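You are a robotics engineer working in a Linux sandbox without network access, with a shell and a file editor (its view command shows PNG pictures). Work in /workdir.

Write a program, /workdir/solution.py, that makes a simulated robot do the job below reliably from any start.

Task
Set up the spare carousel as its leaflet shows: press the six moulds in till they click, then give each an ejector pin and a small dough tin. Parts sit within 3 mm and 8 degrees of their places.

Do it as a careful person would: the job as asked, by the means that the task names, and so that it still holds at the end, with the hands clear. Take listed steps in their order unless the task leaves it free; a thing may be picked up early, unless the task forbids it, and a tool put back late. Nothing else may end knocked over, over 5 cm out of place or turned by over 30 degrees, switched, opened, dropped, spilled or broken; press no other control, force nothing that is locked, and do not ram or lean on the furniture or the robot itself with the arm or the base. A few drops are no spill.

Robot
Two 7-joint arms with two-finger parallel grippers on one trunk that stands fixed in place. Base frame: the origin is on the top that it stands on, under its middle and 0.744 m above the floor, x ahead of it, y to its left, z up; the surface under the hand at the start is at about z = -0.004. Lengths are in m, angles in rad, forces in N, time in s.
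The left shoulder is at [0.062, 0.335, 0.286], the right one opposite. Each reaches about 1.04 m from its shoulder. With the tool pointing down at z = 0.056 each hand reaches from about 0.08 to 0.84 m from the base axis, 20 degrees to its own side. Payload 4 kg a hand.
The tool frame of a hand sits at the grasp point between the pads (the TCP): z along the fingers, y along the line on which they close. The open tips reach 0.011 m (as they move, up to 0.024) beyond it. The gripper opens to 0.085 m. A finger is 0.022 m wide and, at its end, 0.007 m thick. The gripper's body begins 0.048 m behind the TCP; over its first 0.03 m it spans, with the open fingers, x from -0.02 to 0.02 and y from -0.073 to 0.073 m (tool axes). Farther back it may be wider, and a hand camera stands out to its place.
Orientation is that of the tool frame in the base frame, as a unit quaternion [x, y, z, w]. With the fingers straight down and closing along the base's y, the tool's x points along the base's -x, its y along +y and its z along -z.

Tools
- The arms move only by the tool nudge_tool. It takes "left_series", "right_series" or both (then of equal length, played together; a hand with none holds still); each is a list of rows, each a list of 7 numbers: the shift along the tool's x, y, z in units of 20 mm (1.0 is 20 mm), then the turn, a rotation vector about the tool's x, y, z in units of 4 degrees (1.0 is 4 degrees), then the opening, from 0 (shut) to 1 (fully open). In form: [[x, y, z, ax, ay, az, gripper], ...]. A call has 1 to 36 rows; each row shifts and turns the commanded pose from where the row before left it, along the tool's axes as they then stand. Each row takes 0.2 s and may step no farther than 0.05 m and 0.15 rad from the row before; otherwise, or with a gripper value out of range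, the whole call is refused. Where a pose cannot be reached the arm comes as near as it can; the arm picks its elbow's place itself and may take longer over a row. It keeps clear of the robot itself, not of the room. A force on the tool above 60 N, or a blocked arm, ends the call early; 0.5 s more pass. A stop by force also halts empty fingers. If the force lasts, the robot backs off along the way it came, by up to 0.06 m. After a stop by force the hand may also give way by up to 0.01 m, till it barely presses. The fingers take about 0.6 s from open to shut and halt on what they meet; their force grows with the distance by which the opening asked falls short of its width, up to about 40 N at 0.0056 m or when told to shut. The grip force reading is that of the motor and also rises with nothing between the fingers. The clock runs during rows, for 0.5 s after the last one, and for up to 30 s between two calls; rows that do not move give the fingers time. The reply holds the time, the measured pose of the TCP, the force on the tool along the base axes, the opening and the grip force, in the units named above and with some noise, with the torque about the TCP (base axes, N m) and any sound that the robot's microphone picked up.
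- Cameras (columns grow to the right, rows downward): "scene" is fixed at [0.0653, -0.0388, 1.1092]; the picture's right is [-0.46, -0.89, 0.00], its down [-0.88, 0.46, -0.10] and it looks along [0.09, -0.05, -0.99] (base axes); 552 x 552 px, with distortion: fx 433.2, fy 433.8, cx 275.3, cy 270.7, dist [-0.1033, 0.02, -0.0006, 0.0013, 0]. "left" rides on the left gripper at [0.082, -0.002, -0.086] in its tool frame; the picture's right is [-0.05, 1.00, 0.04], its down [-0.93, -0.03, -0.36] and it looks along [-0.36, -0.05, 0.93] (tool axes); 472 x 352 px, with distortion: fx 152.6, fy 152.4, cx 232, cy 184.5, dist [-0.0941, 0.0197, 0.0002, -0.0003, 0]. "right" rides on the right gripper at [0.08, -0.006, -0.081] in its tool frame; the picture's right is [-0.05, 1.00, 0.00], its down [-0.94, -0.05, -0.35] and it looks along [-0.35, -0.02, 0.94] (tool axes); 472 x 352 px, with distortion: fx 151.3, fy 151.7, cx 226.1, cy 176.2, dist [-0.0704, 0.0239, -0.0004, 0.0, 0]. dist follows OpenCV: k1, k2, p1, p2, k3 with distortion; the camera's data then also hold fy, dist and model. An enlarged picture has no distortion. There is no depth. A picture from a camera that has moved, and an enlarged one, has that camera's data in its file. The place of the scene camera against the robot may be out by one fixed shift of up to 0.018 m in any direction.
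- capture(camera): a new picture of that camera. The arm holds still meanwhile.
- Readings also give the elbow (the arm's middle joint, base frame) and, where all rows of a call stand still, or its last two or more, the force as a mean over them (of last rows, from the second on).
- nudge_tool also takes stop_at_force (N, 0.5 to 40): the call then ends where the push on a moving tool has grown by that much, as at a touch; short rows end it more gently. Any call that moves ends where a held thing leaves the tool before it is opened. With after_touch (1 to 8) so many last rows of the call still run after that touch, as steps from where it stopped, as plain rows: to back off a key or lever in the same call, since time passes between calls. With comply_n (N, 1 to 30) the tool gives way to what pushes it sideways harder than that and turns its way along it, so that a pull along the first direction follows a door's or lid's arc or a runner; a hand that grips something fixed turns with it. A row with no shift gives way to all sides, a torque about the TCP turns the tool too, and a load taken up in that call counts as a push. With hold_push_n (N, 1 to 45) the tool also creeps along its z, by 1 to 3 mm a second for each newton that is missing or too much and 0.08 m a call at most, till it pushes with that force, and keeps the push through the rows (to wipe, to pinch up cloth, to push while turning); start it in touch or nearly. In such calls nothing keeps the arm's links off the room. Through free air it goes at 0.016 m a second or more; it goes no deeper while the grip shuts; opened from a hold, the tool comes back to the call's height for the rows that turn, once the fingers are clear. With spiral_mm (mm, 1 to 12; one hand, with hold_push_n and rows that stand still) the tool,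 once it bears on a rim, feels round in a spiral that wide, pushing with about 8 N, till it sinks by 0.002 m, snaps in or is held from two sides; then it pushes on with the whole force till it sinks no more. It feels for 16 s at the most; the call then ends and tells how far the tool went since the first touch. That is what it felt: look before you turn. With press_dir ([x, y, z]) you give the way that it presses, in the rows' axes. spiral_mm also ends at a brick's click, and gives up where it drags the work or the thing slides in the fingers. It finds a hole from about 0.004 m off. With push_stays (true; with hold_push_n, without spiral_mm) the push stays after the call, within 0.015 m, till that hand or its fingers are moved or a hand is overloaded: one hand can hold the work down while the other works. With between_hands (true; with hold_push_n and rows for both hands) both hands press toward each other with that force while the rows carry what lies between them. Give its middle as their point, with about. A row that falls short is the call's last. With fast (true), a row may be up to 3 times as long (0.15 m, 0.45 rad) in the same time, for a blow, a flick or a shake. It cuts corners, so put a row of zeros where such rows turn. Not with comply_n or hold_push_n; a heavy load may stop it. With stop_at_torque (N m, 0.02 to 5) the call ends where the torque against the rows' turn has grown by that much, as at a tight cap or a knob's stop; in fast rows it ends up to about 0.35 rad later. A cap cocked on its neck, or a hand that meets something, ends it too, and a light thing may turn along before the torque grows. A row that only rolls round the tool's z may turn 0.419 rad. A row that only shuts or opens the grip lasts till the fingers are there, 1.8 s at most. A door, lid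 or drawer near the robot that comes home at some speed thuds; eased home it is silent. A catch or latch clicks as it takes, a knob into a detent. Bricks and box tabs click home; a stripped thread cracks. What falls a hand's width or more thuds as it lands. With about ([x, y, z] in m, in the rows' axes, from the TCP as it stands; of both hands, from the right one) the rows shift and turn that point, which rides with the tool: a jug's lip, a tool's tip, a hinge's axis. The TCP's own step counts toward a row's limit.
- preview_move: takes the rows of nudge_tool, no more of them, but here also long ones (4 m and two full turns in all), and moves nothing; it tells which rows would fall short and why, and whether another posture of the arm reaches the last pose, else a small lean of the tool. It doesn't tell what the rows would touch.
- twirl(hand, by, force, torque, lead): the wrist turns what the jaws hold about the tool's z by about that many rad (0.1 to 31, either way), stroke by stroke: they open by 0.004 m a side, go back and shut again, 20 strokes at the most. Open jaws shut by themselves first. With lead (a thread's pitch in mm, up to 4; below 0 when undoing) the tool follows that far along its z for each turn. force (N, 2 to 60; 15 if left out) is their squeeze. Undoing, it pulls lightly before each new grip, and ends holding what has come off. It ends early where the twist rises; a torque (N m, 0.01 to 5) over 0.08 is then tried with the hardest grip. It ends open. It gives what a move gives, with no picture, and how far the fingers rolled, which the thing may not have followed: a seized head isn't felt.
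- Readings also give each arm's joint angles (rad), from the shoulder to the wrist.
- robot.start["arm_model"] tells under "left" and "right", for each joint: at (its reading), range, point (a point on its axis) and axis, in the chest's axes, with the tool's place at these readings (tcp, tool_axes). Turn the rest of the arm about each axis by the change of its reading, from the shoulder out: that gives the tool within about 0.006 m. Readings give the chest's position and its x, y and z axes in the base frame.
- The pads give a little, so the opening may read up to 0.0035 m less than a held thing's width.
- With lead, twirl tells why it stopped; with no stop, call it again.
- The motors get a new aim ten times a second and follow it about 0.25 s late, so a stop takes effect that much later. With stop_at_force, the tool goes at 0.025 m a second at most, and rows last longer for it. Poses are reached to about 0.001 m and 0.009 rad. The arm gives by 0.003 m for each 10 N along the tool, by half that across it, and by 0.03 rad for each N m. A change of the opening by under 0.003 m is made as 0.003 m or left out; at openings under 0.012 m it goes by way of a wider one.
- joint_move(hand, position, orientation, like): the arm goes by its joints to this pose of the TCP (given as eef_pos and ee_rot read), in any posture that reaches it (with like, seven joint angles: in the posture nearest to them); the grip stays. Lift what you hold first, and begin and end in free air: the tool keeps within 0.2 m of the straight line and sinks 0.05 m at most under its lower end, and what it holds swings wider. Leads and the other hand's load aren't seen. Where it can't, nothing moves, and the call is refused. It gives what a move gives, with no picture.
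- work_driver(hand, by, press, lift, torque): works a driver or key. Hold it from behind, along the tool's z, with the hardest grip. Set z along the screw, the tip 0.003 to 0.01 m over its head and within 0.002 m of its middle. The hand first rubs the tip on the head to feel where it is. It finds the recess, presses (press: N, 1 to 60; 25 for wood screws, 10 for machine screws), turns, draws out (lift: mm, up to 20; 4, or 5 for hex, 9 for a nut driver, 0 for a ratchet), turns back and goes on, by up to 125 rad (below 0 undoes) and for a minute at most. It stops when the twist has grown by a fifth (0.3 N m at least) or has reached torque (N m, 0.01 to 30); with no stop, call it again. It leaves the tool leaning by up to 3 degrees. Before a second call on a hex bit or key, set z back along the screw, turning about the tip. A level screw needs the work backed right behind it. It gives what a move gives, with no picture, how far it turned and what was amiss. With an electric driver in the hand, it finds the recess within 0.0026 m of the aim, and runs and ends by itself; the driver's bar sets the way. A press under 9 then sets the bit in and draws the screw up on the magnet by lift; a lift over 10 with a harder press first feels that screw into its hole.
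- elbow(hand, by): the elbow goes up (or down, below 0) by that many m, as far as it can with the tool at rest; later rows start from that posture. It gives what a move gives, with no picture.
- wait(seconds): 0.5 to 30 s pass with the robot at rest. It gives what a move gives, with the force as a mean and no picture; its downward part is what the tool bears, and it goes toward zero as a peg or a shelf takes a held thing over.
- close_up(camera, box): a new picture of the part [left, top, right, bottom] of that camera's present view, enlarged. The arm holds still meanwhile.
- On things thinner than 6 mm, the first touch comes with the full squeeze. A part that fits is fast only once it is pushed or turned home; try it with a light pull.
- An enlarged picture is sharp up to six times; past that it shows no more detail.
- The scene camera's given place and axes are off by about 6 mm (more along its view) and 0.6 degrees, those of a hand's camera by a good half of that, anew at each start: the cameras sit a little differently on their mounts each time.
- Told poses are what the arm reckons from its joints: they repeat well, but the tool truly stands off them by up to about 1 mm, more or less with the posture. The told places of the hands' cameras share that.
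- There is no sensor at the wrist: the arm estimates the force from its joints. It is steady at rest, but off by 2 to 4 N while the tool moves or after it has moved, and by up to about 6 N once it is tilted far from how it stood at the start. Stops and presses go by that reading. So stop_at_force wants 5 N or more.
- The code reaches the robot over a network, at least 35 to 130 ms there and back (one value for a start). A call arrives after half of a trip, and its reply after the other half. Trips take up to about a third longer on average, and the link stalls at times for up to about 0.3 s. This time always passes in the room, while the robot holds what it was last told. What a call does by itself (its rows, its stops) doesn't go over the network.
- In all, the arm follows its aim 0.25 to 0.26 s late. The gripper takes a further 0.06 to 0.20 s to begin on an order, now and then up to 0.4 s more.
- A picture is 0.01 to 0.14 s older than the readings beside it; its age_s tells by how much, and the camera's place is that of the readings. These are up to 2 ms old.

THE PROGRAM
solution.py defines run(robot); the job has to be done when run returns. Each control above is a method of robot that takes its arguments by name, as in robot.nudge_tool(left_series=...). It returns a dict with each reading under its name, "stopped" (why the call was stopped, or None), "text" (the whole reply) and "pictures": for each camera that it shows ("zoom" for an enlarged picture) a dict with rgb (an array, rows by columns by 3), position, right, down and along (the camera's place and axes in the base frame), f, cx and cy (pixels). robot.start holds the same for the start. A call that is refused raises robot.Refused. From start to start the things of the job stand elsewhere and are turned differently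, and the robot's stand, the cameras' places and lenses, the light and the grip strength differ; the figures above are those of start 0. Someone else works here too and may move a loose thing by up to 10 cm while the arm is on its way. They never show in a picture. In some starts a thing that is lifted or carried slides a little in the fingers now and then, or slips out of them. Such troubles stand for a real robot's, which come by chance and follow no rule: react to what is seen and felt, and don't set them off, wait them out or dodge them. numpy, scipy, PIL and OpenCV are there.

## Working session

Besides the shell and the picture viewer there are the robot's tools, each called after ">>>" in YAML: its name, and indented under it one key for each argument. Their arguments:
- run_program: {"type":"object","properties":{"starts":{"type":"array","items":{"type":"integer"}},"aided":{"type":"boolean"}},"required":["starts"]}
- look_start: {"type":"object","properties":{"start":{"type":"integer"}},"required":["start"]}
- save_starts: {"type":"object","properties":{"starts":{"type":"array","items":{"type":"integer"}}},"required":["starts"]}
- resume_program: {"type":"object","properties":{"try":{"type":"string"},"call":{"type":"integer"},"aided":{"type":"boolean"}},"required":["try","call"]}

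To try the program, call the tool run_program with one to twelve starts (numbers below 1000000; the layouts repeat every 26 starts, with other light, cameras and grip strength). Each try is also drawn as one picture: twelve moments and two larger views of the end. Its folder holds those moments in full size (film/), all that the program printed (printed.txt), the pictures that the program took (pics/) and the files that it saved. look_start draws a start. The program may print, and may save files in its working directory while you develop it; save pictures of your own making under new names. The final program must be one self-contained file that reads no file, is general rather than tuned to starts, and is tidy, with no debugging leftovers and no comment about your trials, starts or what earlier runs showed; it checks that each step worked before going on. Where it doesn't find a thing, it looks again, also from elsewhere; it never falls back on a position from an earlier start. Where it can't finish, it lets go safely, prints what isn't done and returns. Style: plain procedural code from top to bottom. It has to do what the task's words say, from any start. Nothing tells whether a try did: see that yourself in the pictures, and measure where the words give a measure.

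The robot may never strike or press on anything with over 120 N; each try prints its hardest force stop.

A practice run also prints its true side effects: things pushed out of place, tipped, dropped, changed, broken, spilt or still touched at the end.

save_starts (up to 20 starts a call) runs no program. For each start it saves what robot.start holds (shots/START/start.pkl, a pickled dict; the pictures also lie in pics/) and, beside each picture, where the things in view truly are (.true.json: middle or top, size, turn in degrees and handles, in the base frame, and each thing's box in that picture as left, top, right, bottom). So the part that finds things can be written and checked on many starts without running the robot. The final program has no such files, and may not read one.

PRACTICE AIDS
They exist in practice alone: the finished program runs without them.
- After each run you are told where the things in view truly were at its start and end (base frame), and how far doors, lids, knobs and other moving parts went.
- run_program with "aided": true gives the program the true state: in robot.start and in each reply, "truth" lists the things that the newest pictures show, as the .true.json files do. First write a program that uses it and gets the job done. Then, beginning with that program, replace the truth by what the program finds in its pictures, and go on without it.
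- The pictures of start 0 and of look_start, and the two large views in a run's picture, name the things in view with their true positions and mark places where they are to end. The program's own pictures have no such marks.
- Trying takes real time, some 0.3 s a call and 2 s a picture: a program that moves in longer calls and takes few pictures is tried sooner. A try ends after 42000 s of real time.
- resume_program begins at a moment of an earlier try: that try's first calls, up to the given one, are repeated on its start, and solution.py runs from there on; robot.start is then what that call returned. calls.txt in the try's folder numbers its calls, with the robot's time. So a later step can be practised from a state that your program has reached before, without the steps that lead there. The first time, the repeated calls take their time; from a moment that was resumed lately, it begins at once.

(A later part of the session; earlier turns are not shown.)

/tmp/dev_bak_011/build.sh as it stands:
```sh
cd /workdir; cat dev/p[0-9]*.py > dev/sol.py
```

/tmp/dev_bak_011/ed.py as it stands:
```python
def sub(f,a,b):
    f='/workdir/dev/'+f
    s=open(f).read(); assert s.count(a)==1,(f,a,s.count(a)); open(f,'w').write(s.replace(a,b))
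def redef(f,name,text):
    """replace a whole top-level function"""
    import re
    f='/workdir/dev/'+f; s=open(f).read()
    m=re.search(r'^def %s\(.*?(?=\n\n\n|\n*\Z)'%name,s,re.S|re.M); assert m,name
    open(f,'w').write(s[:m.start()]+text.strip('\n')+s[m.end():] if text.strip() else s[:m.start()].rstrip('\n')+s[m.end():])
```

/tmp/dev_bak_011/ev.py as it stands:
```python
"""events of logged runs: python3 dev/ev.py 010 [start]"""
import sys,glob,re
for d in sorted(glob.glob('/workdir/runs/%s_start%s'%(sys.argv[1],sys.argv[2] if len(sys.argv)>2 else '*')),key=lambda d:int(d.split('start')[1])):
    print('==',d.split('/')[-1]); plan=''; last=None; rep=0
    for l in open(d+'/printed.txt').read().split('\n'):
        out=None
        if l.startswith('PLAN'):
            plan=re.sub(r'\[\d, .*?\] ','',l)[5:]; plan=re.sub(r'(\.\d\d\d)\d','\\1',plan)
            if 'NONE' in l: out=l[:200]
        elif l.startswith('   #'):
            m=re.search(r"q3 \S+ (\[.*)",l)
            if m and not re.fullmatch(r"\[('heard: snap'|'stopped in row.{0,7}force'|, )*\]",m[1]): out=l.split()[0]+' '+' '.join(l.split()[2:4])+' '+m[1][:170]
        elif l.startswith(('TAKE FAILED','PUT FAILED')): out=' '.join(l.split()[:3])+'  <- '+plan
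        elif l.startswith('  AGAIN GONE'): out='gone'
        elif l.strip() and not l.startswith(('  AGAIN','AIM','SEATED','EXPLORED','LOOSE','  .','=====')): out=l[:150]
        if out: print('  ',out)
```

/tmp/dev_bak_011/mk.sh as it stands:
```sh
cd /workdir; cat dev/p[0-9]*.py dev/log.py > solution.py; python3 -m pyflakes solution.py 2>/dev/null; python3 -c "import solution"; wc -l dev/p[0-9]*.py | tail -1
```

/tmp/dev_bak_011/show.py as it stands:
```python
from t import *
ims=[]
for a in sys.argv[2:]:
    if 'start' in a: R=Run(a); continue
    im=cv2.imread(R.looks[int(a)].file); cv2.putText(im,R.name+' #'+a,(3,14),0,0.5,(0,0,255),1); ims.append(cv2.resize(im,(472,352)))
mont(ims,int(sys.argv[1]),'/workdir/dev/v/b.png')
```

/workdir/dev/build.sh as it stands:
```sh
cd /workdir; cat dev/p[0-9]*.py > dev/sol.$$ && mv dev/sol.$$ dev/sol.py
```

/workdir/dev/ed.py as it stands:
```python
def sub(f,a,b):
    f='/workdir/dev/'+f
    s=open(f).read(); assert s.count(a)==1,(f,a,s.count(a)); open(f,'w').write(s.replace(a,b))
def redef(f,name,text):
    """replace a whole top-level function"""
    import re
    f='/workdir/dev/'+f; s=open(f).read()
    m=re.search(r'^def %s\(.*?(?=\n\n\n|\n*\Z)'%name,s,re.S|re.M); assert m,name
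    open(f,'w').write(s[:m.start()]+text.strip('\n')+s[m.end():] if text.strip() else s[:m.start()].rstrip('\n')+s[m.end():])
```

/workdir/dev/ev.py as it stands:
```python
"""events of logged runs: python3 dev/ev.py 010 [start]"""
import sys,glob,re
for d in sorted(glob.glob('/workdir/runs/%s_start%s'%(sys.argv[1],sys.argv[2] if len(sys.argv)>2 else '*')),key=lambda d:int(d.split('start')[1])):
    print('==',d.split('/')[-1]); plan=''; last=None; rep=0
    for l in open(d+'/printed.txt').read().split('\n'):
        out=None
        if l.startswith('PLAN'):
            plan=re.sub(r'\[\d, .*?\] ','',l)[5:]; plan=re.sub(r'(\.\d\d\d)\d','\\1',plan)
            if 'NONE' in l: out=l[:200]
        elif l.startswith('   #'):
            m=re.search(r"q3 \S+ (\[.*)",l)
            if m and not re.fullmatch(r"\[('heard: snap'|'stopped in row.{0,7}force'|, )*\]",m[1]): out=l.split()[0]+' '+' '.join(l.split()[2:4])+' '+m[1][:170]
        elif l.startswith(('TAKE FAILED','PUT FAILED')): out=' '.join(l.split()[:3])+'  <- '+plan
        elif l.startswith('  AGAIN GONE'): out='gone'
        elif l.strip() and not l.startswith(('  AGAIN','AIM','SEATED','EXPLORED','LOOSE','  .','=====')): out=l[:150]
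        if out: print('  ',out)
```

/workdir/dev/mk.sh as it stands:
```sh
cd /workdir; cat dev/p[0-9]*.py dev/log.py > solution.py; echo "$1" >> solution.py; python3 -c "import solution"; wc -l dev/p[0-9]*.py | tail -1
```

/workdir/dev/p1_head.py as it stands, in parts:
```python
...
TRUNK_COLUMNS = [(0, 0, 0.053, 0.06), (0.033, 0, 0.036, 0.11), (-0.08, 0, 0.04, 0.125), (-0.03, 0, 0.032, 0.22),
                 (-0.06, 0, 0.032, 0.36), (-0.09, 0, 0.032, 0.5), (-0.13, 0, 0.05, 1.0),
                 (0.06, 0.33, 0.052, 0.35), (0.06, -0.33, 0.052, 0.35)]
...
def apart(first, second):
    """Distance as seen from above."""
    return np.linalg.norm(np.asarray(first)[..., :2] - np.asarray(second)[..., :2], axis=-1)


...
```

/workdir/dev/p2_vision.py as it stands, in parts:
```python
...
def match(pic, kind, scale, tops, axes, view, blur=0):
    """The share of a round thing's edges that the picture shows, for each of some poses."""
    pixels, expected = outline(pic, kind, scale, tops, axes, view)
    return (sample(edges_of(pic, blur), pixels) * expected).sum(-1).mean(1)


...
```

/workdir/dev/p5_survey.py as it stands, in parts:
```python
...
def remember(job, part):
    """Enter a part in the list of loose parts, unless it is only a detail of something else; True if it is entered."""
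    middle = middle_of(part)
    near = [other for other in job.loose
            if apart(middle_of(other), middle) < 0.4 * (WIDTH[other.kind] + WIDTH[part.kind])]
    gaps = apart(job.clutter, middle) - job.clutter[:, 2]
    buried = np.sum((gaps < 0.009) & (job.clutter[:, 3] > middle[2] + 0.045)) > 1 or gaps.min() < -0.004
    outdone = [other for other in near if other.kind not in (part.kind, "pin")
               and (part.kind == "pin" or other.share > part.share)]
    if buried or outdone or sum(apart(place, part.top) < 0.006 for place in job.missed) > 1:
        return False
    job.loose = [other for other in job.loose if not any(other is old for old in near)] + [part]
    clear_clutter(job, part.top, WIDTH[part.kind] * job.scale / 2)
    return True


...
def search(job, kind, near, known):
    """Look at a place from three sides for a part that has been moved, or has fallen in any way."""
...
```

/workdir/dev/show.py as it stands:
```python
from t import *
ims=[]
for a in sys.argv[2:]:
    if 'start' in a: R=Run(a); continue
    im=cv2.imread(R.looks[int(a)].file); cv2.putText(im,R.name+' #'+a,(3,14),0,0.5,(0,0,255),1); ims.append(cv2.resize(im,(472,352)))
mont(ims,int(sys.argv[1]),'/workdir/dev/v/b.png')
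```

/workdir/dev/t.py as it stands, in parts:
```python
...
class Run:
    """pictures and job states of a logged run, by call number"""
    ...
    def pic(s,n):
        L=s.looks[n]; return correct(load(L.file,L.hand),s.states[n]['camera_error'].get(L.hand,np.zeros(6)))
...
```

```bash
cd /workdir/dev; cat ds.py; cat > rs.py <<'EOF'
"""replay searches offline: python3 rs.py RUN n0 [n0..] (n0 = call number of the SEARCH line)"""
from t import *
import copy
R=Run(sys.argv[1])
for n0 in map(int,sys.argv[2:]):
    i=next(i for i,l in enumerate(R.log) if l.startswith('SEARCH #%d '%n0)); l=R.log[i]; kind=l.split()[2]
    near=np.array(l.split('[')[1].strip(' ]').split(),float); ns=[]
    for l in R.log[i+1:]:
        if l.startswith(('FOUND','Trace','SEARCH')): break
        m=re.match(r'   #(\d+) look',l)
        if m: ns.append(int(m[1]))
    job=copy.deepcopy(R.job(ns[0])); pics=[R.pic(n) for n in ns]+[None]*3
    S.view_from_above=lambda *a: pics.pop(0)
    tp=tumbled_parts
    def tq(*a):
        r=tp(*a); print('   tumbled',*("%.2f %s %s" % (p.share, np.round(p.top * 1000), np.round(p.axis, 2)) for p in r[:4])); return r
    S.tumbled_parts=tq
    known=list(job.loose); t=time.time(); S.search(job,kind,near,known)
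    print(n0,kind,ns,'%.0fs'%(time.time()-t),[(p.kind,np.round(p.top*1000),np.round(p.axis,2),round(p.share,2)) for p in job.loose if not any(apart(p.top,o.top)<0.01 and o.axis@p.axis>.9 for o in known)])
EOF
(python3 rs.py 013_start10 $(grep SEARCH ../runs/013_start10/printed.txt | head -2 | sed 's/SEARCH #\([0-9]*\).*/\1/') > /tmp/a1 2>&1 &  sleep 3; python3 rs.py 013_start10 428; python3 rs.py 013_start12 325; wait; cat /tmp/a1)
```

```text
"""searches of logged runs with their truth"""
from t import *
def searches(name):
    R=Run(name); T=pickle.load(open(R.dir+'/truth.pkl','rb')) if os.path.exists(R.dir+'/truth.pkl') else {}
    for l in R.log:
        if l.startswith('SEARCH'): a=int(l.split()[1][1:]); kind=l.split()[2]; near=np.array(l.split('[')[1].split(']')[0].split(),float)
        if l.startswith('FOUND'):
            b=int(l.split()[1][1:]); ns=[n for n in R.looks if a<n<=b]
            if len(ns)<2: continue
            tr={}
            for n in ns:
                t=T.get(n) or []
                for x in (t if isinstance(t,list) else t.get('things',[])):
                    if x['name'].endswith(kind): tr[tuple(x['centre'])]=x.get('tilt')
            yield R,ns,kind,near,tr
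if __name__=='__main__':
    for d in sorted(glob.glob('../runs/%s_*'%sys.argv[1])):
        for R,ns,kind,near,tr in searches(d.split('/')[-1]): print(R.name,ns,kind,near[:2],{k:v for k,v in tr.items() if v})
428 mould [432, 434, 437] 3s [('mould', array([488., 169.,  31.]), array([0., 0., 1.]), np.float64(0.56))]
   tumbled 0.53 [616. 127.  -4.] [-0.   -0.01 -1.  ] 0.30 [729.  10. -23.] [ 0.94 -0.08  0.33] 0.29 [616. 127.  22.] [ 0.07 -0.04  1.  ] 0.29 [616. 127.  22.] [ 0.05 -0.05  1.  ]
325 mould [329, 331, 334] 69s [('mould', array([616., 127.,  -3.]), array([-0.  , -0.01, -1.  ]), np.float64(0.53))]
   tumbled 0.57 [  93. -106.   -7.] [ 0.02  0.01 -1.  ] 0.57 [  93. -106.   -7.] [ 0.01  0.02 -1.  ] 0.52 [  90. -110.   -7.] [-0.08 -0.1  -0.99] 0.36 [-4. -1. 59.] [-0.    0.9   0.44]
161 mould [164, 166, 168] 68s [('mould', array([  93., -106.,   -4.]), array([ 0.02,  0.01, -1.  ]), np.float64(0.57))]
   tumbled 0.57 [297. -40.  51.] [0.   0.01 1.  ] 0.57 [297. -40.  51.] [-0.    0.01  1.  ] 0.57 [297. -40.  51.] [0.   0.01 1.  ] 0.57 [297. -40.  51.] [0.   0.01 1.  ]
179 mould [182, 184, 186] 69s [('mould', array([297., -40.,  51.]), array([0., 0., 1.]), np.float64(0.57))]
```

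```bash
cd /workdir/dev; cat > e.py <<'EOF'
from ed import *
sub('p5_survey.py','''    gaps = apart(job.clutter, middle) - job.clutter[:, 2]
    buried = np.sum((gaps < 0.009) & (job.clutter[:, 3] > middle[2] + 0.045)) > 1 or gaps.min() < -0.004
''','''    columns = np.vstack([job.clutter, TRUNK_COLUMNS])
    gaps = apart(columns, middle) - columns[:, 2]
    buried = np.sum((gaps < 0.009) & (columns[:, 3] > middle[2] + 0.045)) > 1 or gaps.min() < -0.004
''')
EOF
python3 e.py; sh mk.sh 'SHORT=True; DROP={"mould":.2,"pin":.35,"tin":.35}; SEED=1'
```

```text
 1453 total
```

>>> run_program:
  starts: [10,12,3,1]
  aided: true

```text
start 10: the program ran to its end; ended at 1074 s after 597 calls; force stops 0; side effects: none; picture: runs/014_start10/film.png
truly, at the start (base frame, m): steel ejector pin middle [0.125, -0.11, 0.015], turned -86.0 degrees; small dough tin middle [0.181, -0.391, 0.008], turned 29.0 degrees; steel ejector pin middle [0.209, 0.012, 0.015], turned -82.0 degrees; small dough tin middle [0.2, -0.475, 0.008], turned 68.0 degrees; steel ejector pin middle [0.155, -0.248, 0.015], turned -136.0 degrees; small dough tin middle [0.28, -0.363, 0.008], turned 100.0 degrees; steel ejector pin middle [0.446, 0.188, 0.015], turned -10.0 degrees; small dough tin middle [0.284, -0.465, 0.008], turned 146.0 degrees; steel ejector pin middle [0.164, -0.172, 0.015], turned -69.0 degrees; small dough tin middle [0.386, -0.34, 0.008], turned 12.0 degrees; steel ejector pin middle [0.472, 0.131, 0.015], turned -84.0 degrees; small dough tin middle [0.406, -0.417, 0.008], turned 95.0 degrees; small nylon mould middle [0.192, 0.125, 0.013], turned 159.0 degrees; small nylon mould middle [0.066, 0.138, 0.013], turned -6.0 degrees; small nylon mould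 middle [0.297, 0.038, 0.013], turned -99.0 degrees; small nylon mould middle [0.297, 0.169, 0.013], turned -18.0 degrees
truly, at the end (base frame, m): small dough tin middle [0.329, -0.294, 0.069], turned 68.0 degrees; small dough tin middle [0.237, -0.173, 0.069], turned 141.0 degrees; small dough tin middle [0.248, -0.261, 0.069], turned -130.0 degrees; steel ejector pin middle [0.33, -0.294, 0.04], turned -95.0 degrees; small dough tin middle [0.387, -0.154, 0.069], turned -164.0 degrees; small dough tin middle [0.399, -0.24, 0.069], turned 83.0 degrees; steel ejector pin middle [0.388, -0.153, 0.04], turned -152.0 degrees; small dough tin middle [0.306, -0.12, 0.069], turned 175.0 degrees; small nylon mould middle [0.237, -0.173, 0.053], turned 150.0 degrees; small nylon mould middle [0.329, -0.294, 0.053], turned -27.0 degrees; small nylon mould middle [0.307, -0.119, 0.053], turned -113.0 degrees; small nylon mould middle [0.388, -0.153, 0.053], turned -42.0 degrees; small nylon mould middle [0.248, -0.26, 0.053], turned -41.0 degrees; small nylon mould middle [0.399, -0.241, 0.053], turned 175.0 degrees; steel nozzle middle [0.121, 0.615, 0.023], turned -80.0 degrees; steel nozzle middle [0.179, 0.625, 0.023], turned -80.0 degrees
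p 54.2/17 q3 -0.01 
   #590 1062 r nudge n2 d[ 5.9  0.6 13.8] g51.5  -> [ 0.3337 -0.2931  0.1098] F[0.6, -0.2, -0.8] op 54.2/17 q3 -0.00 
   #591 1064 r nudge n8 d[ 6.5  0.2 14.5] g51.5 {'stop_at_force': 5} -> [ 0.3351 -0.2932  0.0941] F[-1.0, -0.8, 0.0] op 54.2/17 q3 -0.01 
   #592 1065 r nudge n2 d[0. 0. 0.] g62.5  -> [ 0.335  -0.2932  0.0941] F[-1.1, -0.7, 0.1] op 63.2/0 q3 -0.01 
   #593 1066 r nudge n3 d[-16.1  -0.1 -39.9] g62.5  -> [ 0.3345 -0.2934  0.1367] F[-0.9, 0.4, -0.4] op 63.6/0 q3 -0.01 
   #594 1068 r nudge n3 d[  4.4  -0.3 -59.3] g62.5  -> [ 0.3604 -0.2882  0.1905] F[-1.3, 0.2, 0.2] op 63.2/0 q3 -0.01 
   #595 look
SEATED tin [ 0.85 -0.3   0.  ] 0.83
   #596 1071 r jm [ 0.3057 -0.5269  0.2806] q [-0.67  0.19 -0.    1.75  0.01  1.39  0.01] -> [ 0.3058 -0.5269  0.2805] F[-0.8, -0.9, -1.3] op 63.6/0 q3 -0.01 
   #597 1074 r jm [ 0.0863 -0.6289  0.37  ] q [-1.48 -0.03 -0.    1.69 -0.    1.48 -0.  ] -> [ 0.0864 -0.6289  0.3702] F[-0.6, 2.3, 0.3] op 63.6/0 q3 0.17 
END #597
=========================================================================================================================================================================================================================================================================================================================================================================================================================================================================================================================================================================================================================================================================================================================================================================================================================================================================================================================================================================================================================================================================================================================================================================================================================================================================================================================================================================================================================================================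===================================================================================================

start 12: the program ran to its end; ended at 1197 s after 642 calls; force stops 0; side effects: none; picture: runs/014_start12/film.png
truly, at the start (base frame, m): steel ejector pin middle [0.155, -0.154, 0.014], turned -94.0 degrees; small dough tin middle [0.112, -0.5, 0.009], turned -90.0 degrees; steel ejector pin middle [0.153, -0.247, 0.014], turned 16.0 degrees; small dough tin middle [0.108, -0.57, 0.009], turned -177.0 degrees; steel ejector pin middle [0.091, -0.103, 0.014], turned 175.0 degrees; small dough tin middle [0.203, -0.511, 0.009], turned 136.0 degrees; steel ejector pin middle [0.162, -0.198, 0.014], turned 51.0 degrees; small dough tin middle [0.154, -0.613, 0.009], turned 107.0 degrees; steel ejector pin middle [0.386, -0.174, 0.014], turned -165.0 degrees; small dough tin middle [0.259, -0.547, 0.009], turned 148.0 degrees; steel ejector pin middle [0.501, 0.047, 0.014], turned 66.0 degrees; small dough tin middle [0.241, -0.632, 0.009], turned -99.0 degrees; small nylon mould middle [0.222, -0.025, 0.012], turned -94.0 degrees; small nylon mould middle [0.37, 0.082, 0.012], turned -94.0 degrees; small nylon mould middle [0.302, 0.03, 0.012], turned -20.0 degrees; small nylon mould middle [0.141, 0.098, 0.012], turned 132.0 degrees
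truly, at the end (base frame, m): small dough tin middle [0.129, -0.364, 0.005], turned -46.0 degrees; small dough tin middle [0.231, -0.232, 0.062], turned -72.0 degrees; small dough tin middle [0.29, -0.355, 0.062], turned 175.0 degrees; steel ejector pin middle [0.225, -0.311, 0.037], turned -5.0 degrees; small dough tin middle [0.368, -0.243, 0.062], turned -163.0 degrees; small dough tin middle [0.303, -0.198, 0.062], turned -131.0 degrees; small dough tin middle [0.362, -0.322, 0.062], turned -39.0 degrees; small nylon mould middle [0.232, -0.232, 0.048], turned -125.0 degrees; small nylon mould middle [0.225, -0.311, 0.048], turned -144.0 degrees; small nylon mould middle [0.303, -0.198, 0.048], turned -56.0 degrees; small nylon mould middle [0.362, -0.322, 0.048], turned -122.0 degrees; small nylon mould middle [0.369, -0.243, 0.048], turned 67.0 degrees; small nylon mould middle [0.29, -0.356, 0.048], turned -89.0 degrees; steel nozzle middle [0.261, 0.585, 0.026], turned -85.0 degrees; steel nozzle middle [0.323, 0.59, 0.026], turned -85.0 degrees; nozzle rack middle [0.323, 0.59, 0.013], turned -85.0 degrees
op 85.3/0 q3 -0.15 
   #637 look
   #638 1160 r jm [ 0.3283 -0.2984  0.24  ] q [ 0.12 -0.01 -0.    2.1   0.    1.05  1.7 ] -> [ 0.3286 -0.298   0.2404] F[-1.1, -1.2, 1.1] op 85.3/0 q3 -0.10 
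   #639 look
  TUMBLED 52.0s 0.28 [ 371. -122.   -7.] [ 0.24 -0.94 -0.23] 0.28 [ 347. -129.   -8.] [ 0.24 -0.94 -0.23]
FOUND #639 tin 129,-365(0.53 ax[-0.03 -0.02 -1.  ])
PLAN #639 tin [3, 3, 3, 2, 3, 3] NONE mould  | pin  | tin 129,-365(0.53 ax[-0.03 -0.02 -1.  ]) 1.0s
STAGE FAILED tin
   #640 1193 r jm [ 0.287  -0.5156  0.3032] q [-0.74 -0.02 -0.05  1.89 -0.    1.27  0.86] -> [ 0.2873 -0.516   0.3034] F[1.8, 0.1, -0.3] op 85.3/0 q3 0.30 
   #641 1196 r jm [ 0.0863 -0.6289  0.37  ] q [-1.48 -0.03 -0.    1.69 -0.    1.48 -0.  ] -> [ 0.0866 -0.6287  0.3698] F[2.4, 0.3, 1.3] op 85.3/0 q3 0.12 
   #642 1197 r jm [ 0.0863 -0.6289  0.37  ] q [-1.48 -0.03 -0.    1.69 -0.    1.48 -0.  ] -> [ 0.0865 -0.6287  0.3698] F[2.4, 0.4, 1.6] op 85.3/0 q3 0.12 
Not done: 1 of the six seats lack their tin.
END #642
============================================================================================================================================================================================================================================================================================================================================================================================================================================================================================================================================================================================================================================================================================================================================================================================================================================================================================================================================================================================================================================================================================================================================================================================================================================================================================================================================================================================================================================================================================================================================================

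start 3: the program ran to its end; ended at 1223 s after 581 calls; force stops 0; side effects: none; picture: runs/014_start3/film.png
truly, at the start (base frame, m): steel ejector pin middle [0.079, -0.593, 0.018], turned -45.0 degrees; small dough tin middle [0.25, -0.851, 0.011], turned -152.0 degrees; steel ejector pin middle [0.543, -0.546, 0.018], turned 131.0 degrees; small dough tin middle [0.219, -0.942, 0.011], turned -99.0 degrees; steel ejector pin middle [0.163, -0.637, 0.018], turned 167.0 degrees; small dough tin middle [0.362, -0.908, 0.011], turned 37.0 degrees; steel ejector pin middle [0.146, -0.405, 0.018], turned 76.0 degrees; small dough tin middle [0.305, -0.954, 0.011], turned 176.0 degrees; steel ejector pin middle [0.17, -0.698, 0.018], turned -24.0 degrees; small dough tin middle [0.45, -0.934, 0.011], turned 70.0 degrees; steel ejector pin middle [0.547, -0.691, 0.018], turned -77.0 degrees; small dough tin middle [0.367, -1.028, 0.011], turned -50.0 degrees; small nylon mould middle [0.245, -0.416, 0.016], turned -77.0 degrees; small nylon mould middle [0.249, -0.311, 0.016], turned 97.0 degrees; small nylon mould middle [0.382, -0.414, 0.016], turned -84.0 degrees; small nylon mould middle [0.357, -0.315, 0.016], turned -99.0 degrees
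truly, at the end (base frame, m): steel ejector pin middle [0.409, -0.75, 0.044], turned 2.0 degrees; small dough tin middle [0.382, -0.699, 0.056], turned -96.0 degrees; steel ejector pin middle [0.539, -0.579, 0.007], turned -122.0 degrees; small dough tin middle [0.471, -0.607, 0.073], turned -58.0 degrees; steel ejector pin middle [0.471, -0.607, 0.044], turned -165.0 degrees; small dough tin middle [0.316, -0.624, 0.073], turned 47.0 degrees; steel ejector pin middle [0.098, -0.781, 0.007], turned 152.0 degrees; small dough tin middle [0.48, -0.696, 0.073], turned -99.0 degrees; steel ejector pin middle [0.481, -0.697, 0.044], turned 21.0 degrees; small dough tin middle [0.408, -0.75, 0.073], turned -3.0 degrees; steel ejector pin middle [0.316, -0.625, 0.044], turned 58.0 degrees; small dough tin middle [0.367, -1.028, 0.011], turned -50.0 degrees; small nylon mould middle [0.389, -0.571, 0.057], turned -95.0 degrees; small nylon mould middle [0.481, -0.697, 0.057], turned 49.0 degrees; small nylon mould middle [0.316, -0.625, 0.057], turned -128.0 degrees; small nylon mould middle [0.326, -0.714, 0.057], turned -113.0 degrees
 [ 0.4081 -0.7501  0.1148] F[2.0, 0.7, -0.1] op 55.5/16 q3 0.01 
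   #575 1217 r nudge n9 d[-0.5 -0.1 17.7] g52.9 {'stop_at_force': 5} -> [ 0.4079 -0.7492  0.0977] F[2.6, -0.3, -0.2] op 55.2/16 q3 0.01 
   #576 1218 r nudge n2 d[0. 0. 0.] g63.9  -> [ 0.4078 -0.749   0.0969] F[1.7, 0.0, 0.3] op 64.5/0 q3 0.01 
   #577 1219 r nudge n3 d[ -0.    0.2 -43. ] g63.9  -> [ 0.4068 -0.7488  0.1407] F[0.6, 0.9, 1.4] op 64.5/0 q3 0.01 
   #578 1220 r nudge n3 d[-10.7  -0.1 -56.4] g63.9  -> [ 0.4003 -0.7404  0.1963] F[1.1, 0.3, 0.1] op 64.5/0 q3 0.01 
   #579 look
SEATED tin [-0.5  0.7  0. ] 0.75
   #580 1223 r jm [ 0.0863 -0.6289  0.37  ] q [-1.48 -0.03 -0.    1.69 -0.    1.48 -0.  ] -> [ 0.0862 -0.6284  0.37  ] F[1.2, 0.4, 0.9] op 64.5/0 q3 0.13 
   #581 1224 r jm [ 0.0863 -0.6289  0.37  ] q [-1.48 -0.03 -0.    1.69 -0.    1.48 -0.  ] -> [ 0.0865 -0.6285  0.37  ] F[1.0, 0.3, 1.1] op 64.5/0 q3 0.13 
Not done: 2 of the six seats lack their pin.
Not done: 2 of the six seats lack their tin.
END #581
==========================================================================================================================================================================================================================================================================================================================================================================================================================================================================================================================================================================================================================================================================================================================================================================================================================================================================================================================================================================================================================================================================================================================================================================================================================================================================================================================================================================================================================================================================================================================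==================================

start 1: the program ran to its end; ended at 1461 s after 716 calls; force stops 0; side effects: none; picture: runs/014_start1/film.png
truly, at the start (base frame, m): steel ejector pin middle [0.181, 0.031, 0.015], turned -91.0 degrees; small dough tin middle [0.295, -0.384, 0.008], turned -163.0 degrees; steel ejector pin middle [0.38, 0.242, 0.015], turned -105.0 degrees; small dough tin middle [0.328, -0.45, 0.008], turned 6.0 degrees; steel ejector pin middle [0.451, 0.018, 0.015], turned -75.0 degrees; small dough tin middle [0.363, -0.348, 0.008], turned 5.0 degrees; steel ejector pin middle [0.165, -0.24, 0.015], turned 77.0 degrees; small dough tin middle [0.423, -0.429, 0.008], turned 53.0 degrees; steel ejector pin middle [0.259, -0.2, 0.015], turned -122.0 degrees; small dough tin middle [0.461, -0.311, 0.008], turned -118.0 degrees; steel ejector pin middle [0.106, 0.197, 0.015], turned 79.0 degrees; small dough tin middle [0.505, -0.398, 0.008], turned -75.0 degrees; small nylon mould middle [0.116, -0.036, 0.013], turned -157.0 degrees; small nylon mould middle [0.129, 0.088, 0.013], turned -66.0 degrees; small nylon mould middle [0.206, -0.035, 0.013], turned -142.0 degrees; small nylon mould middle [0.217, 0.267, 0.013], turned 30.0 degrees
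truly, at the end (base frame, m): small dough tin middle [0.365, -0.17, 0.067], turned -154.0 degrees; steel ejector pin middle [0.287, -0.135, 0.039], turned -124.0 degrees; small dough tin middle [0.434, -0.119, 0.067], turned 57.0 degrees; small dough tin middle [0.277, -0.05, 0.067], turned 35.0 degrees; small dough tin middle [0.35, -0.119, 0.058], turned 43.0 degrees; small dough tin middle [0.286, -0.136, 0.067], turned -23.0 degrees; steel ejector pin middle [0.425, -0.034, 0.039], turned -77.0 degrees; small dough tin middle [0.347, 0.0, 0.067], turned -24.0 degrees; small nylon mould middle [0.365, -0.17, 0.052], turned -146.0 degrees; small nylon mould middle [0.287, -0.135, 0.052], turned -97.0 degrees; small nylon mould middle [0.435, -0.119, 0.052], turned -151.0 degrees; small nylon mould middle [0.347, 0.001, 0.052], turned -13.0 degrees; small nylon mould middle [0.278, -0.05, 0.052], turned 141.0 degrees; small nylon mould middle [0.426, -0.034, 0.052], turned -168.0 degrees; push bar middle [0.133, 0.592, 0.016], turned -82.0 degrees; bar rest middle [0.133, 0.592, 0.003], turned -82.0 degrees
 -2.2] op 84.8/0 q3 -0.02 
   #711 look
   #712 1424 r jm [ 0.3723 -0.1031  0.24  ] q [0.63 0.26 0.   1.79 0.   1.1  1.66] -> [ 0.372  -0.1029  0.2398] F[-0.2, -1.0, -0.9] op 84.8/0 q3 -0.03 
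   #713 look
  TUMBLED 44.5s 0.29 [397.  66.  -8.] [-0.14  0.96  0.26] 0.29 [397.  66.  -8.] [-0.14  0.96  0.26]
FOUND #713 tin 350,-116(0.54 ax[ 0.05  0.2  -0.98])
PLAN #713 tin [2, 3, 3, 3, 3, 3] NONE mould  | pin  | tin 350,-116(0.54 ax[ 0.05  0.2  -0.98]) 1.1s
STAGE FAILED tin
   #714 1456 r jm [ 0.4224 -0.3585  0.2857] q [-0.09  0.16 -0.02  1.76  0.    1.22  1.11] -> [ 0.4225 -0.3585  0.2858] F[0.6, -0.3, -2.6] op 84.8/0 q3 -0.02 
   #715 1459 r jm [ 0.2976 -0.5654  0.3292] q [-0.79  0.06 -0.01  1.72  0.    1.35  0.55] -> [ 0.2972 -0.5653  0.3296] F[0.3, 0.7, -1.6] op 84.8/0 q3 0.08 
   #716 1461 r jm [ 0.0863 -0.6289  0.37  ] q [-1.48 -0.03 -0.    1.69 -0.    1.48 -0.  ] -> [ 0.0865 -0.6289  0.37  ] F[0.5, -0.9, -0.6] op 84.8/0 q3 0.11 
Not done: 1 of the six seats lack their tin.
END #716
============================================================================================================================================================================================================================================================================================================================================================================================================================================================================================================================================================================================================================================================================================================================================================================================================================================================================================================================================================================================================================================================================================================================================================================================================================================================================================================================================================================================================================================================================================================================================================
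```

```bash
cd /workdir; python3 dev/ev.py 014 | cut -c1-170
```

```text
== 014_start1
   gone
   TAKE FAILED #152  <- #145 mould left [0.128 0.088 0.030]  seat 2 tilt -12 lean -12 cost 0.19 1.8s
   SEARCH #152 mould [0.1276 0.0849 0.1332]
   FOUND #164 mould 566,203(0.53) 216,266(0.56) 265,179(0.63) 199,123(0.55) 115,-35(0.59)
   DROPPING #277 u 0.88
   PUT FAILED #278  <- #264 mould right [0.566 0.203 0.030]  seat 2 tilt -22 lean -22 cost 0.69 0.2s
   SEARCH #278 mould [ 0.3068 -0.0305  0.1315]
   FOUND #285 mould 150,-52(0.59)
   DROPPING #358 u -0.15
   #359 r nudge ['heard: thud']
   PUT FAILED #359  <- #348 pin right [0.105 0.197  0.034]  seat 0 tilt -12 lean -12 cost 0.59 1.6s
   SEARCH #359 pin [0.1097 0.1963 0.1447]
     TUMBLED 52.8s 0.57 [150. 319.  11.] [-0.13 -0.29  0.95] 0.56 [150. 319.  11.] [-0.11 -0.3   0.95]
   FOUND #367 pin 165,-239(0.59) 449,18(0.48) 258,-198(0.68) 174,250(0.46 ax[ 0.01 -0.03 -1.  ])
   REST #378 [0.4663 0.3193 0.0194] tilt 50 axis [ 0.5   0.86 -0.05]
   SEARCH #383 pin [0.4665 0.3185 0.1097]
     TUMBLED 25.6s 0.54 [345. 357.  10.] [ 0.27 -0.23  0.93] 0.41 [343. 358.   6.] [ 0.73 -0.2   0.65]
   FOUND #395 pin 165,-239(0.59) 449,18(0.48) 258,-198(0.68) 483,346(0.30 ax[0.49 0.84 0.24])
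   REST #405 [0.471  0.1475 0.0268] tilt -20 axis [-0.47 -0.82  0.33]
   SEARCH #410 pin [0.4708 0.147  0.1189]
     TUMBLED 36.4s 0.44 [458. 147.   8.] [-0.65 -0.72  0.24] 0.30 [553.  56.  18.] [0.06 0.31 0.95]
   FOUND #417 pin 165,-239(0.59) 258,-198(0.68) 450,16(0.65) 457,146(0.44 ax[-0.65 -0.72  0.24])
   NOT SEATED #439 pin [-0.55 -0.65  0.  ] 0.29
   PUT FAILED #439  <- #417 pin left [0.457 0.146 0.008] [-0.65 -0.72  0.24] seat 0 tilt 37 lean -39 cost 3.76 1.0s
   SEARCH #439 pin [0.4473 0.0251 0.1604]
   FOUND #446 pin 165,-239(0.59) 258,-198(0.68) 450,16(0.84) 424,-34(0.81)
   NOT SEATED #449 pin [-2.1  2.   0. ] 0.64
   TAKE FAILED #457  <- #446 pin left [ 0.424 -0.034  0.058 ]  seat 2 tilt -0 lean -0 cost 0.54 1.0s
   NOT SEATED #459 pin [-1.65  1.75  0.  ] 0.60
   TAKE FAILED #467  <- #457 pin left [ 0.423 -0.034  0.058 ]  seat 2 tilt -0 lean -0 cost 0.54 1.1s
   NOT SEATED #469 pin [-2.05  2.2   0.  ] 0.63
   TAKE FAILED #477  <- #467 pin left [ 0.423 -0.035  0.058 ]  seat 2 tilt -0 lean -0 cost 0.55 1.1s
   DROPPING #588 u 0.76
   PUT FAILED #589  <- #577 tin left [ 0.461 -0.310  0.017]  seat 5 tilt 12 lean 12 cost 0.19 1.5s
   SEARCH #589 tin [ 0.4117 -0.1326  0.1298]
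     TUMBLED 67.2s 0.58 [ 433. -177.   61.] [-0.04 -0.12  0.99] 0.58 [ 434. -177.   61.] [ 0.01 -0.14  0.99]
   FOUND #601 tin 505,-397(0.52) 423,-427(0.59) 328,-449(0.66) 433,-176(0.58)
   DROPPING #652 u 0.90
   PUT FAILED #653  <- #641 tin right [ 0.423 -0.427  0.017]  seat 0 tilt -0 lean -0 cost 0.00 0.7s
   SEARCH #653 tin [ 0.3977 -0.0988  0.1276]
     TUMBLED 49.7s 0.54 [ 350. -117.   49.] [ 0.05  0.2  -0.98] 0.35 [544. -80.  10.] [-0.92 -0.1  -0.39]
   FOUND #660 tin 505,-397(0.52) 350,-116(0.54 ax[ 0.05  0.2  -0.98])
   DROPPING #671 u 0.27
   #672 r nudge ['heard: thud']
   PUT FAILED #672  <- #660 tin right [ 0.505 -0.397  0.017]  seat 1 tilt -0 lean -0 cost 0.00 1.5s
   SEARCH #672 tin [ 0.455  -0.2984  0.128 ]
   FOUND #679 tin 350,-116(0.54 ax[ 0.05  0.2  -0.98]) 444,-325(0.67)
   PLAN #700 tin [2, 3, 3, 3, 3, 3] NONE mould  | pin  | tin 350,-116(0.54 ax[ 0.05  0.2  -0.98]) 1.2s
   SEARCH #700 tin [ 0.455  -0.2984  0.128 ]
     TUMBLED 33.2s 0.32 [ 559. -386.  -33.] [0.93 0.34 0.14] 0.32 [ 558. -383.  -33.] [0.93 0.35 0.14]
   FOUND #707 tin 350,-116(0.54 ax[ 0.05  0.2  -0.98])
   PLAN #707 tin [2, 3, 3, 3, 3, 3] NONE mould  | pin  | tin 350,-116(0.54 ax[ 0.05  0.2  -0.98]) 1.3s
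   SEARCH #707 tin [ 0.3557 -0.0843  0.0422]
     TUMBLED 44.5s 0.29 [397.  66.  -8.] [-0.14  0.96  0.26] 0.29 [397.  66.  -8.] [-0.14  0.96  0.26]
   FOUND #713 tin 350,-116(0.54 ax[ 0.05  0.2  -0.98])
   PLAN #713 tin [2, 3, 3, 3, 3, 3] NONE mould  | pin  | tin 350,-116(0.54 ax[ 0.05  0.2  -0.98]) 1.1s
   STAGE FAILED tin
   Not done: 1 of the six seats lack their tin.
   END #716
== 014_start3
   #110 r nudge ['stopped in row 5 (right hand): the held thing left the tool; the commanded pose is now the measured one']
   TAKE FAILED #110  <- #100 mould right [ 0.356 -0.314  0.034]  seat 2 tilt -0 lean -0 cost 0.00 0.9s
   SEARCH #110 mould [ 0.357  -0.3146  0.1079]
     TUMBLED 58.6s 0.48 [ 296. -318.   28.] [-1.    0.09  0.01] 0.48 [ 296. -318.   28.] [-1.    0.09  0.  ]
   FOUND #117 mould 430,-291(0.59) 382,-412(0.60) 249,-309(0.62) 245,-415(0.64) 295,-318(0.48 ax[-1.    0.09  0.01])
   REST #127 [ 0.1061 -0.7805  0.0376] tilt 60 axis [-0.35 -0.    0.94]
   SEARCH #133 mould [ 0.1054 -0.78    0.1312]
   FOUND #140 mould 430,-291(0.59) 382,-412(0.60) 249,-309(0.62) 245,-415(0.64) 98,-779(0.58)
   #330 r nudge ['stopped in row 6 (right hand): the held thing left the tool; the commanded pose is now the measured one']
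   TAKE FAILED #330  <- #320 pin right [ 0.543 -0.544  0.038]  seat 2 tilt -0 lean -0 cost 0.21 0.7s
   SEARCH #330 pin [ 0.5439 -0.5456  0.1375]
     TUMBLED 68.4s 0.41 [ 555. -590.   11.] [ 0.78 -0.58  0.25] 0.29 [ 590. -539.   37.] [-0.5  -0.03  0.87]
   FOUND #337 pin 145,-403(0.56) 546,-690(0.66) 554,-589(0.41 ax[ 0.78 -0.58  0.25])
   DROPPING #367 u 0.23
   #368 r nudge ['heard: thud']
   PUT FAILED #368  <- #356 pin right [ 0.145 -0.403  0.038]  seat 3 tilt -32 lean -32 cost 1.49 1.1s
   SEARCH #368 pin [ 0.1975 -0.4871  0.1521]
     TUMBLED 34.7s 0.46 [ 217. -524.   12.] [ 0.55 -0.8   0.24] 0.28 [ 214. -524.   -9.] [ 0.48 -0.78 -0.41]
   FOUND #375 pin 554,-589(0.41 ax[ 0.78 -0.58  0.25]) 217,-524(0.46 ax[ 0.55 -0.8   0.24])
   REST #385 [ 0.1069 -0.7662  0.0307] tilt -0 axis [0.48 0.82 0.32]
   SEARCH #390 pin [ 0.1072 -0.7662  0.1218]
     TUMBLED 33.6s 0.44 [ 101. -762.   11.] [0.34 0.91 0.25] 0.34 [ 100. -764.    9.] [0.33 0.81 0.48]
   FOUND #397 pin 554,-589(0.41 ax[ 0.78 -0.58  0.25]) 100,-761(0.44 ax[0.34 0.91 0.25])
   REST #407 [ 0.1052 -0.769   0.0311] tilt -10 axis [0.47 0.82 0.32]
   SEARCH #414 pin [ 0.1044 -0.7692  0.1291]
     TUMBLED 34.2s 0.33 [ 106. -765.    9.] [0.44 0.75 0.49] 0.33 [ 209. -859.    6.] [-0.81  0.48 -0.33]
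   FOUND #421 pin 554,-589(0.41 ax[ 0.78 -0.58  0.25])
   PLAN #421 pin [2, 1, 2, 1, 2, 2] NONE mould  | pin 554,-589(0.41 ax[ 0.78 -0.58  0.25]) | tin 366,-1024(0.51) 304,-950(0.54) 361,-906(0.56) 449,-931(0.58) 218,-941(0.6
   SEARCH #421 pin [ 0.1044 -0.7692  0.1291]
     TUMBLED 29.7s 0.45 [ 108. -764.   13.] [0.48 0.84 0.25] 0.32 [ 210. -859.    6.] [-0.77  0.46 -0.45]
   FOUND #427 pin 554,-589(0.41 ax[ 0.78 -0.58  0.25]) 107,-763(0.45 ax[0.48 0.84 0.25])
   TRAVEL FAILED #428 right [ 0.1568 -0.678   0.089 ]
   TRAVEL FAILED #428 right [ 0.1568 -0.678   0.089 ]
   TRAVEL FAILED #428 right [ 0.1568 -0.678   0.089 ]
   TRAVEL FAILED #428 right [ 0.1568 -0.678   0.089 ]
   TRAVEL FAILED #428 right [ 0.1568 -0.678   0.089 ]
   TRAVEL FAILED #428 right [ 0.1568 -0.678   0.089 ]
   TRAVEL FAILED #428 right [ 0.1568 -0.678   0.089 ]
   TRAVEL FAILED #428 right [ 0.1568 -0.678   0.089 ]
   TRAVEL FAILED #428 right [ 0.1568 -0.678   0.089 ]
   TRAVEL FAILED #428 right [ 0.1568 -0.678   0.089 ]
   TRAVEL FAILED #428 right [ 0.1568 -0.678   0.089 ]
   TRAVEL FAILED #428 right [ 0.1568 -0.678   0.089 ]
   TRAVEL FAILED #428 right [ 0.1568 -0.678   0.089 ]
   TRAVEL FAILED #428 right [ 0.1568 -0.678   0.089 ]
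   TRAVEL FAILED #428 right [ 0.1568 -0.678   0.089 ]
   TRAVEL FAILED #428 right [ 0.1568 -0.678   0.089 ]
   STAGE FAILED pin
   DROPPING #439 u 0.64
   PUT FAILED #440  <- #428 tin right [ 0.248 -0.850  0.020]  seat 0 tilt -0 lean -0 cost 0.00 0.8s
   SEARCH #440 tin [ 0.3706 -0.6815  0.1364]
     TUMBLED 68.4s 0.40 [ 383. -698.   55.] [0.26 0.21 0.94] 0.39 [ 383. -697.   56.] [0.27 0.21 0.94]
   FOUND #447 tin 366,-1024(0.51) 304,-950(0.54) 361,-906(0.56) 449,-931(0.58) 217,-940(0.68) 383,-697(0.39 ax[0.27 0.21 0.94])
   DROPPING #458 u 0.14
   #459 r nudge ['heard: thud']
   PUT FAILED #459  <- #447 tin right [ 0.218  -0.940  0.020]  seat 5 tilt -0 lean -0 cost 0.00 1.7s
   SEARCH #459 tin [ 0.2776 -0.8738  0.1365]
   FOUND #466 tin 449,-931(0.58) 383,-697(0.39 ax[0.27 0.21 0.94]) 366,-1027(0.70) 265,-875(0.67) 361,-907(0.75) 304,-952(0.76)
   DROPPING #495 u -0.09
   #496 r nudge ['heard: thud']
   PUT FAILED #496  <- #485 tin right [ 0.304 -0.952  0.020]  seat 5 tilt -0 lean -0 cost 0.01 1.2s
   SEARCH #496 tin [ 0.3058 -0.9546  0.1364]
   FOUND #503 tin 449,-931(0.58) 383,-697(0.39 ax[0.27 0.21 0.94]) 366,-1026(0.73) 361,-907(0.76) 311,-941(0.78)
   DROPPING #552 u 0.29
   PUT FAILED #553  <- #541 tin right [ 0.449 -0.931  0.020]  seat 4 tilt 12 lean 12 cost 0.19 1.0s
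   SEARCH #553 tin [ 0.4193 -0.845   0.1364]
   FOUND #560 tin 383,-697(0.39 ax[0.27 0.21 0.94]) 366,-1026(0.73) 413,-828(0.75)
   Not done: 2 of the six seats lack their pin.
   Not done: 2 of the six seats lack their tin.
   END #581
== 014_start10
   gone
   TAKE FAILED #342  <- #334 pin right [0.208 0.012 0.034]  seat 1 tilt -0 lean -0 cost 0.19 1.5s
   SEARCH #342 pin [0.21   0.0119 0.1483]
     TUMBLED 67.2s 0.37 [178.  83.   9.] [-0.38  0.78  0.49] 0.29 [176.  86.  -9.] [-0.44  0.87 -0.23]
   FOUND #349 pin 153,-248(0.55) 125,-110(0.67) 164,-171(0.68)
   PLAN #411 pin [2, 2, 2, 1, 2, 2] NONE mould  | pin  | tin 385,-340(0.64) 405,-417(0.73) 279,-364(0.70) 284,-465(0.74) 180,-392(0.59) 199,-475(0.72) 0.0s
   SEARCH #411 pin [0.21   0.0119 0.1483]
     TUMBLED 38.4s 0.33 [177.  87.   7.] [-0.41  0.88  0.26] 0.33 [177.  87.   7.] [-0.41  0.88  0.26]
   FOUND #418 pin 177,87(0.33 ax[-0.41  0.88  0.26])
   REST #428 [0.2495 0.1076 0.0257] tilt -0 axis [-0.49  0.85  0.19]
   SEARCH #433 pin [0.2496 0.1074 0.1186]
     TUMBLED 25.9s 0.56 [270. 231.   9.] [ 0.11 -0.45  0.89] 0.55 [270. 231.   9.] [ 0.11 -0.41  0.91]
   FOUND #440 pin 248,109(0.40 ax[-0.48  0.83  0.29])
   NOT SEATED #466 pin [-2.6  1.8  0. ] 0.19
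   PUT FAILED #466  <- #440 pin right [0.248 0.109 0.009] [-0.48  0.83  0.29] seat 3 tilt 28 lean -45 cost 7.98 0.3s
   SEARCH #466 pin [ 0.2847 -0.3237  0.1582]
   FOUND #473 pin 247,-260(0.72)
   END #597
== 014_start12
   DROPPING #131 u 0.45
   PUT FAILED #132  <- #120 mould left [ 0.368 -0.010  0.028]  seat 1 tilt -0 lean -0 cost 0.00 3.7s
   SEARCH #132 mould [ 0.3272 -0.0898  0.1245]
   FOUND #139 mould 141,96(0.53) 370,80(0.58) 579,57(0.57) 218,-25(0.53) 303,29(0.55) 232,-92(0.56)
   DROPPING #203 u 0.23
   PUT FAILED #204  <- #192 mould left [0.303 0.029 0.028]  seat 2 tilt -0 lean -0 cost 0.00 1.8s
   SEARCH #204 mould [ 0.2716 -0.055   0.1245]
   FOUND #211 mould 141,96(0.53) 579,57(0.57) 274,-41(0.50) 217,-25(0.57)
   DROPPING #346 u 0.67
   PUT FAILED #347  <- #334 pin left [0.502 0.046 0.032]  seat 2 tilt -0 lean -0 cost 0.59 2.6s
   SEARCH #347 pin [ 0.3136 -0.1146  0.1365]
     TUMBLED 54.3s 0.45 [ 298. -118.   26.] [-0.83 -0.5   0.25] 0.27 [446. -73.  13.] [-0.24  0.97 -0.01]
   FOUND #354 pin 154,-248(0.44) 92,-103(0.43) 157,-155(0.50) 163,-198(0.53) 386,-175(0.65) 297,-117(0.45 ax[-0.83 -0.5   0.25])
   NOT SEATED #374 pin [ 0.65 -0.65  0.  ] 0.17
   PUT FAILED #374  <- #354 pin left [ 0.297 -0.117  0.026] [-0.83 -0.5   0.25] seat 1 tilt 30 lean -45 cost 5.06 0.9s
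   SEARCH #374 pin [ 0.3486 -0.1292  0.1505]
   FOUND #381 pin 154,-248(0.44) 92,-103(0.43) 157,-155(0.51) 163,-198(0.56) 386,-175(0.74) 304,-198(0.77)
   DROPPING #600 u 0.46
   #601 r nudge ['heard: thud']
   PUT FAILED #601  <- #588 tin right [ 0.112 -0.501   0.016]  seat 3 tilt -22 lean -22 cost 0.49 0.3s
   SEARCH #601 tin [ 0.1604 -0.4196  0.1198]
   FOUND #608 tin 105,-409(0.71)
   DROPPING #619 u 0.79
   PUT FAILED #620  <- #608 tin right [ 0.105 -0.409  0.016]  seat 3 tilt -32 lean -32 cost 1.14 0.3s
   SEARCH #620 tin [ 0.2017 -0.3341  0.1116]
     TUMBLED 62.4s 0.53 [ 129. -365.   -4.] [-0.03 -0.02 -1.  ] 0.41 [ 132. -365.    1.] [ 0.14 -0.    0.99]
   FOUND #627 tin 129,-365(0.53 ax[-0.03 -0.02 -1.  ])
   PLAN #627 tin [3, 3, 3, 2, 3, 3] NONE mould  | pin  | tin 129,-365(0.53 ax[-0.03 -0.02 -1.  ]) 1.7s
   SEARCH #627 tin [ 0.2017 -0.3341  0.1116]
     TUMBLED 41.5s 0.32 [  85. -439.   21.] [-0.7   0.23  0.68] 0.31 [  98. -432.   -7.] [ 0.26  0.83 -0.49]
   FOUND #633 tin 129,-365(0.53 ax[-0.03 -0.02 -1.  ])
   PLAN #633 tin [3, 3, 3, 2, 3, 3] NONE mould  | pin  | tin 129,-365(0.53 ax[-0.03 -0.02 -1.  ]) 1.1s
   SEARCH #633 tin [ 0.2974 -0.2771  0.0398]
     TUMBLED 52.0s 0.28 [ 371. -122.   -7.] [ 0.24 -0.94 -0.23] 0.28 [ 347. -129.   -8.] [ 0.24 -0.94 -0.23]
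   FOUND #639 tin 129,-365(0.53 ax[-0.03 -0.02 -1.  ])
   PLAN #639 tin [3, 3, 3, 2, 3, 3] NONE mould  | pin  | tin 129,-365(0.53 ax[-0.03 -0.02 -1.  ]) 1.0s
   STAGE FAILED tin
   Not done: 1 of the six seats lack their tin.
   END #642
```

```bash
cd /workdir; python3 - <<'EOF'
import glob,re
n=0
for d in sorted(glob.glob('runs/0*')):
    try: L=open(d+'/printed.txt').read().split('\n')
    except: continue
    kind=None; picks=0; out=[]
    for i,l in enumerate(L):
        if l.startswith('PLAN'): kind=l.split()[2]; picks+=1
        if 'left the tool' in l:
            prev=[x for x in L[max(0,i-6):i] if x.startswith('   #')]
            t=[x for x in prev if re.search(r'n2 d\[0. 0. 0.\]',x)]
            out.append('%s pick%d %s %s dt %s'%(kind,picks,l.split()[3],(re.search(r'row \d+',l) or [''])[0], int(l.split()[1])-int(t[-1].split()[1]) if t and l.split()[1].isdigit() else '?'))
    if picks>5: print(d[5:],picks,out)
EOF
```

```text
009_start0 20 []
009_start20 20 []
009_start3 20 []
010_start0 26 []
010_start20 21 ['mould pick6 jm  dt 5', 'tin pick15 jm  dt 5']
010_start3 26 ['pin pick12 nudge row 7 dt 1']
011_start1 22 []
011_start10 8 []
011_start11 8 []
011_start12 23 []
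011_start13 6 []
011_start14 11 []
011_start2 19 []
011_start4 19 []
011_start5 22 ['mould pick2 jm  dt 4', 'mould pick7 jm  dt 3']
011_start6 6 []
012_start1 18 []
012_start10 25 ['pin pick13 jm  dt 5', 'tin pick20 nudge row 2 dt 1', 'tin pick21 nudge row 2 dt ?', 'tin pick22 jm  dt 7']
012_start12 19 ['mould pick6 nudge row 11 dt ?']
012_start13 21 []
012_start20 23 ['pin pick12 nudge row 6 dt 2']
012_start3 21 ['pin pick9 jm  dt 4']
013_start10 15 ['mould pick2 nudge row 7 dt 3', 'mould pick3 jm  dt 3']
013_start12 8 ['mould pick2 jm  dt 4', 'mould pick7 nudge row 6 dt 1']
013_start13 12 []
013_start20 14 ['mould pick1 nudge row 7 dt 1']
013_start3 12 []
014_start1 32 []
014_start10 22 []
014_start12 26 []
014_start3 41 ['mould pick2 nudge row 5 dt 1', 'pin pick12 nudge row 6 dt 2']
```

```bash
cd /workdir/dev; python3 - <<'EOF'
from t import *
for r,a,b in (('014_start3',330,338),('014_start3',390,398),('014_start3',440,448),('014_start12',620,628),('014_start1',653,661),('014_start1',425,470)):
    R=Run(r); print(r,[n for n in R.looks if a<n<b])
EOF
python3 show.py 3 014_start3 335 395 445 014_start12 625 014_start1 658 439
```

```text
014_start3 [333, 335, 337]
014_start3 [393, 395, 397]
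014_start3 [443, 445, 447]
014_start12 [623, 625, 627]
014_start1 [656, 658, 660]
014_start1 [432, 439, 442, 444, 446, 449, 450, 453, 459, 460, 463, 469]
```

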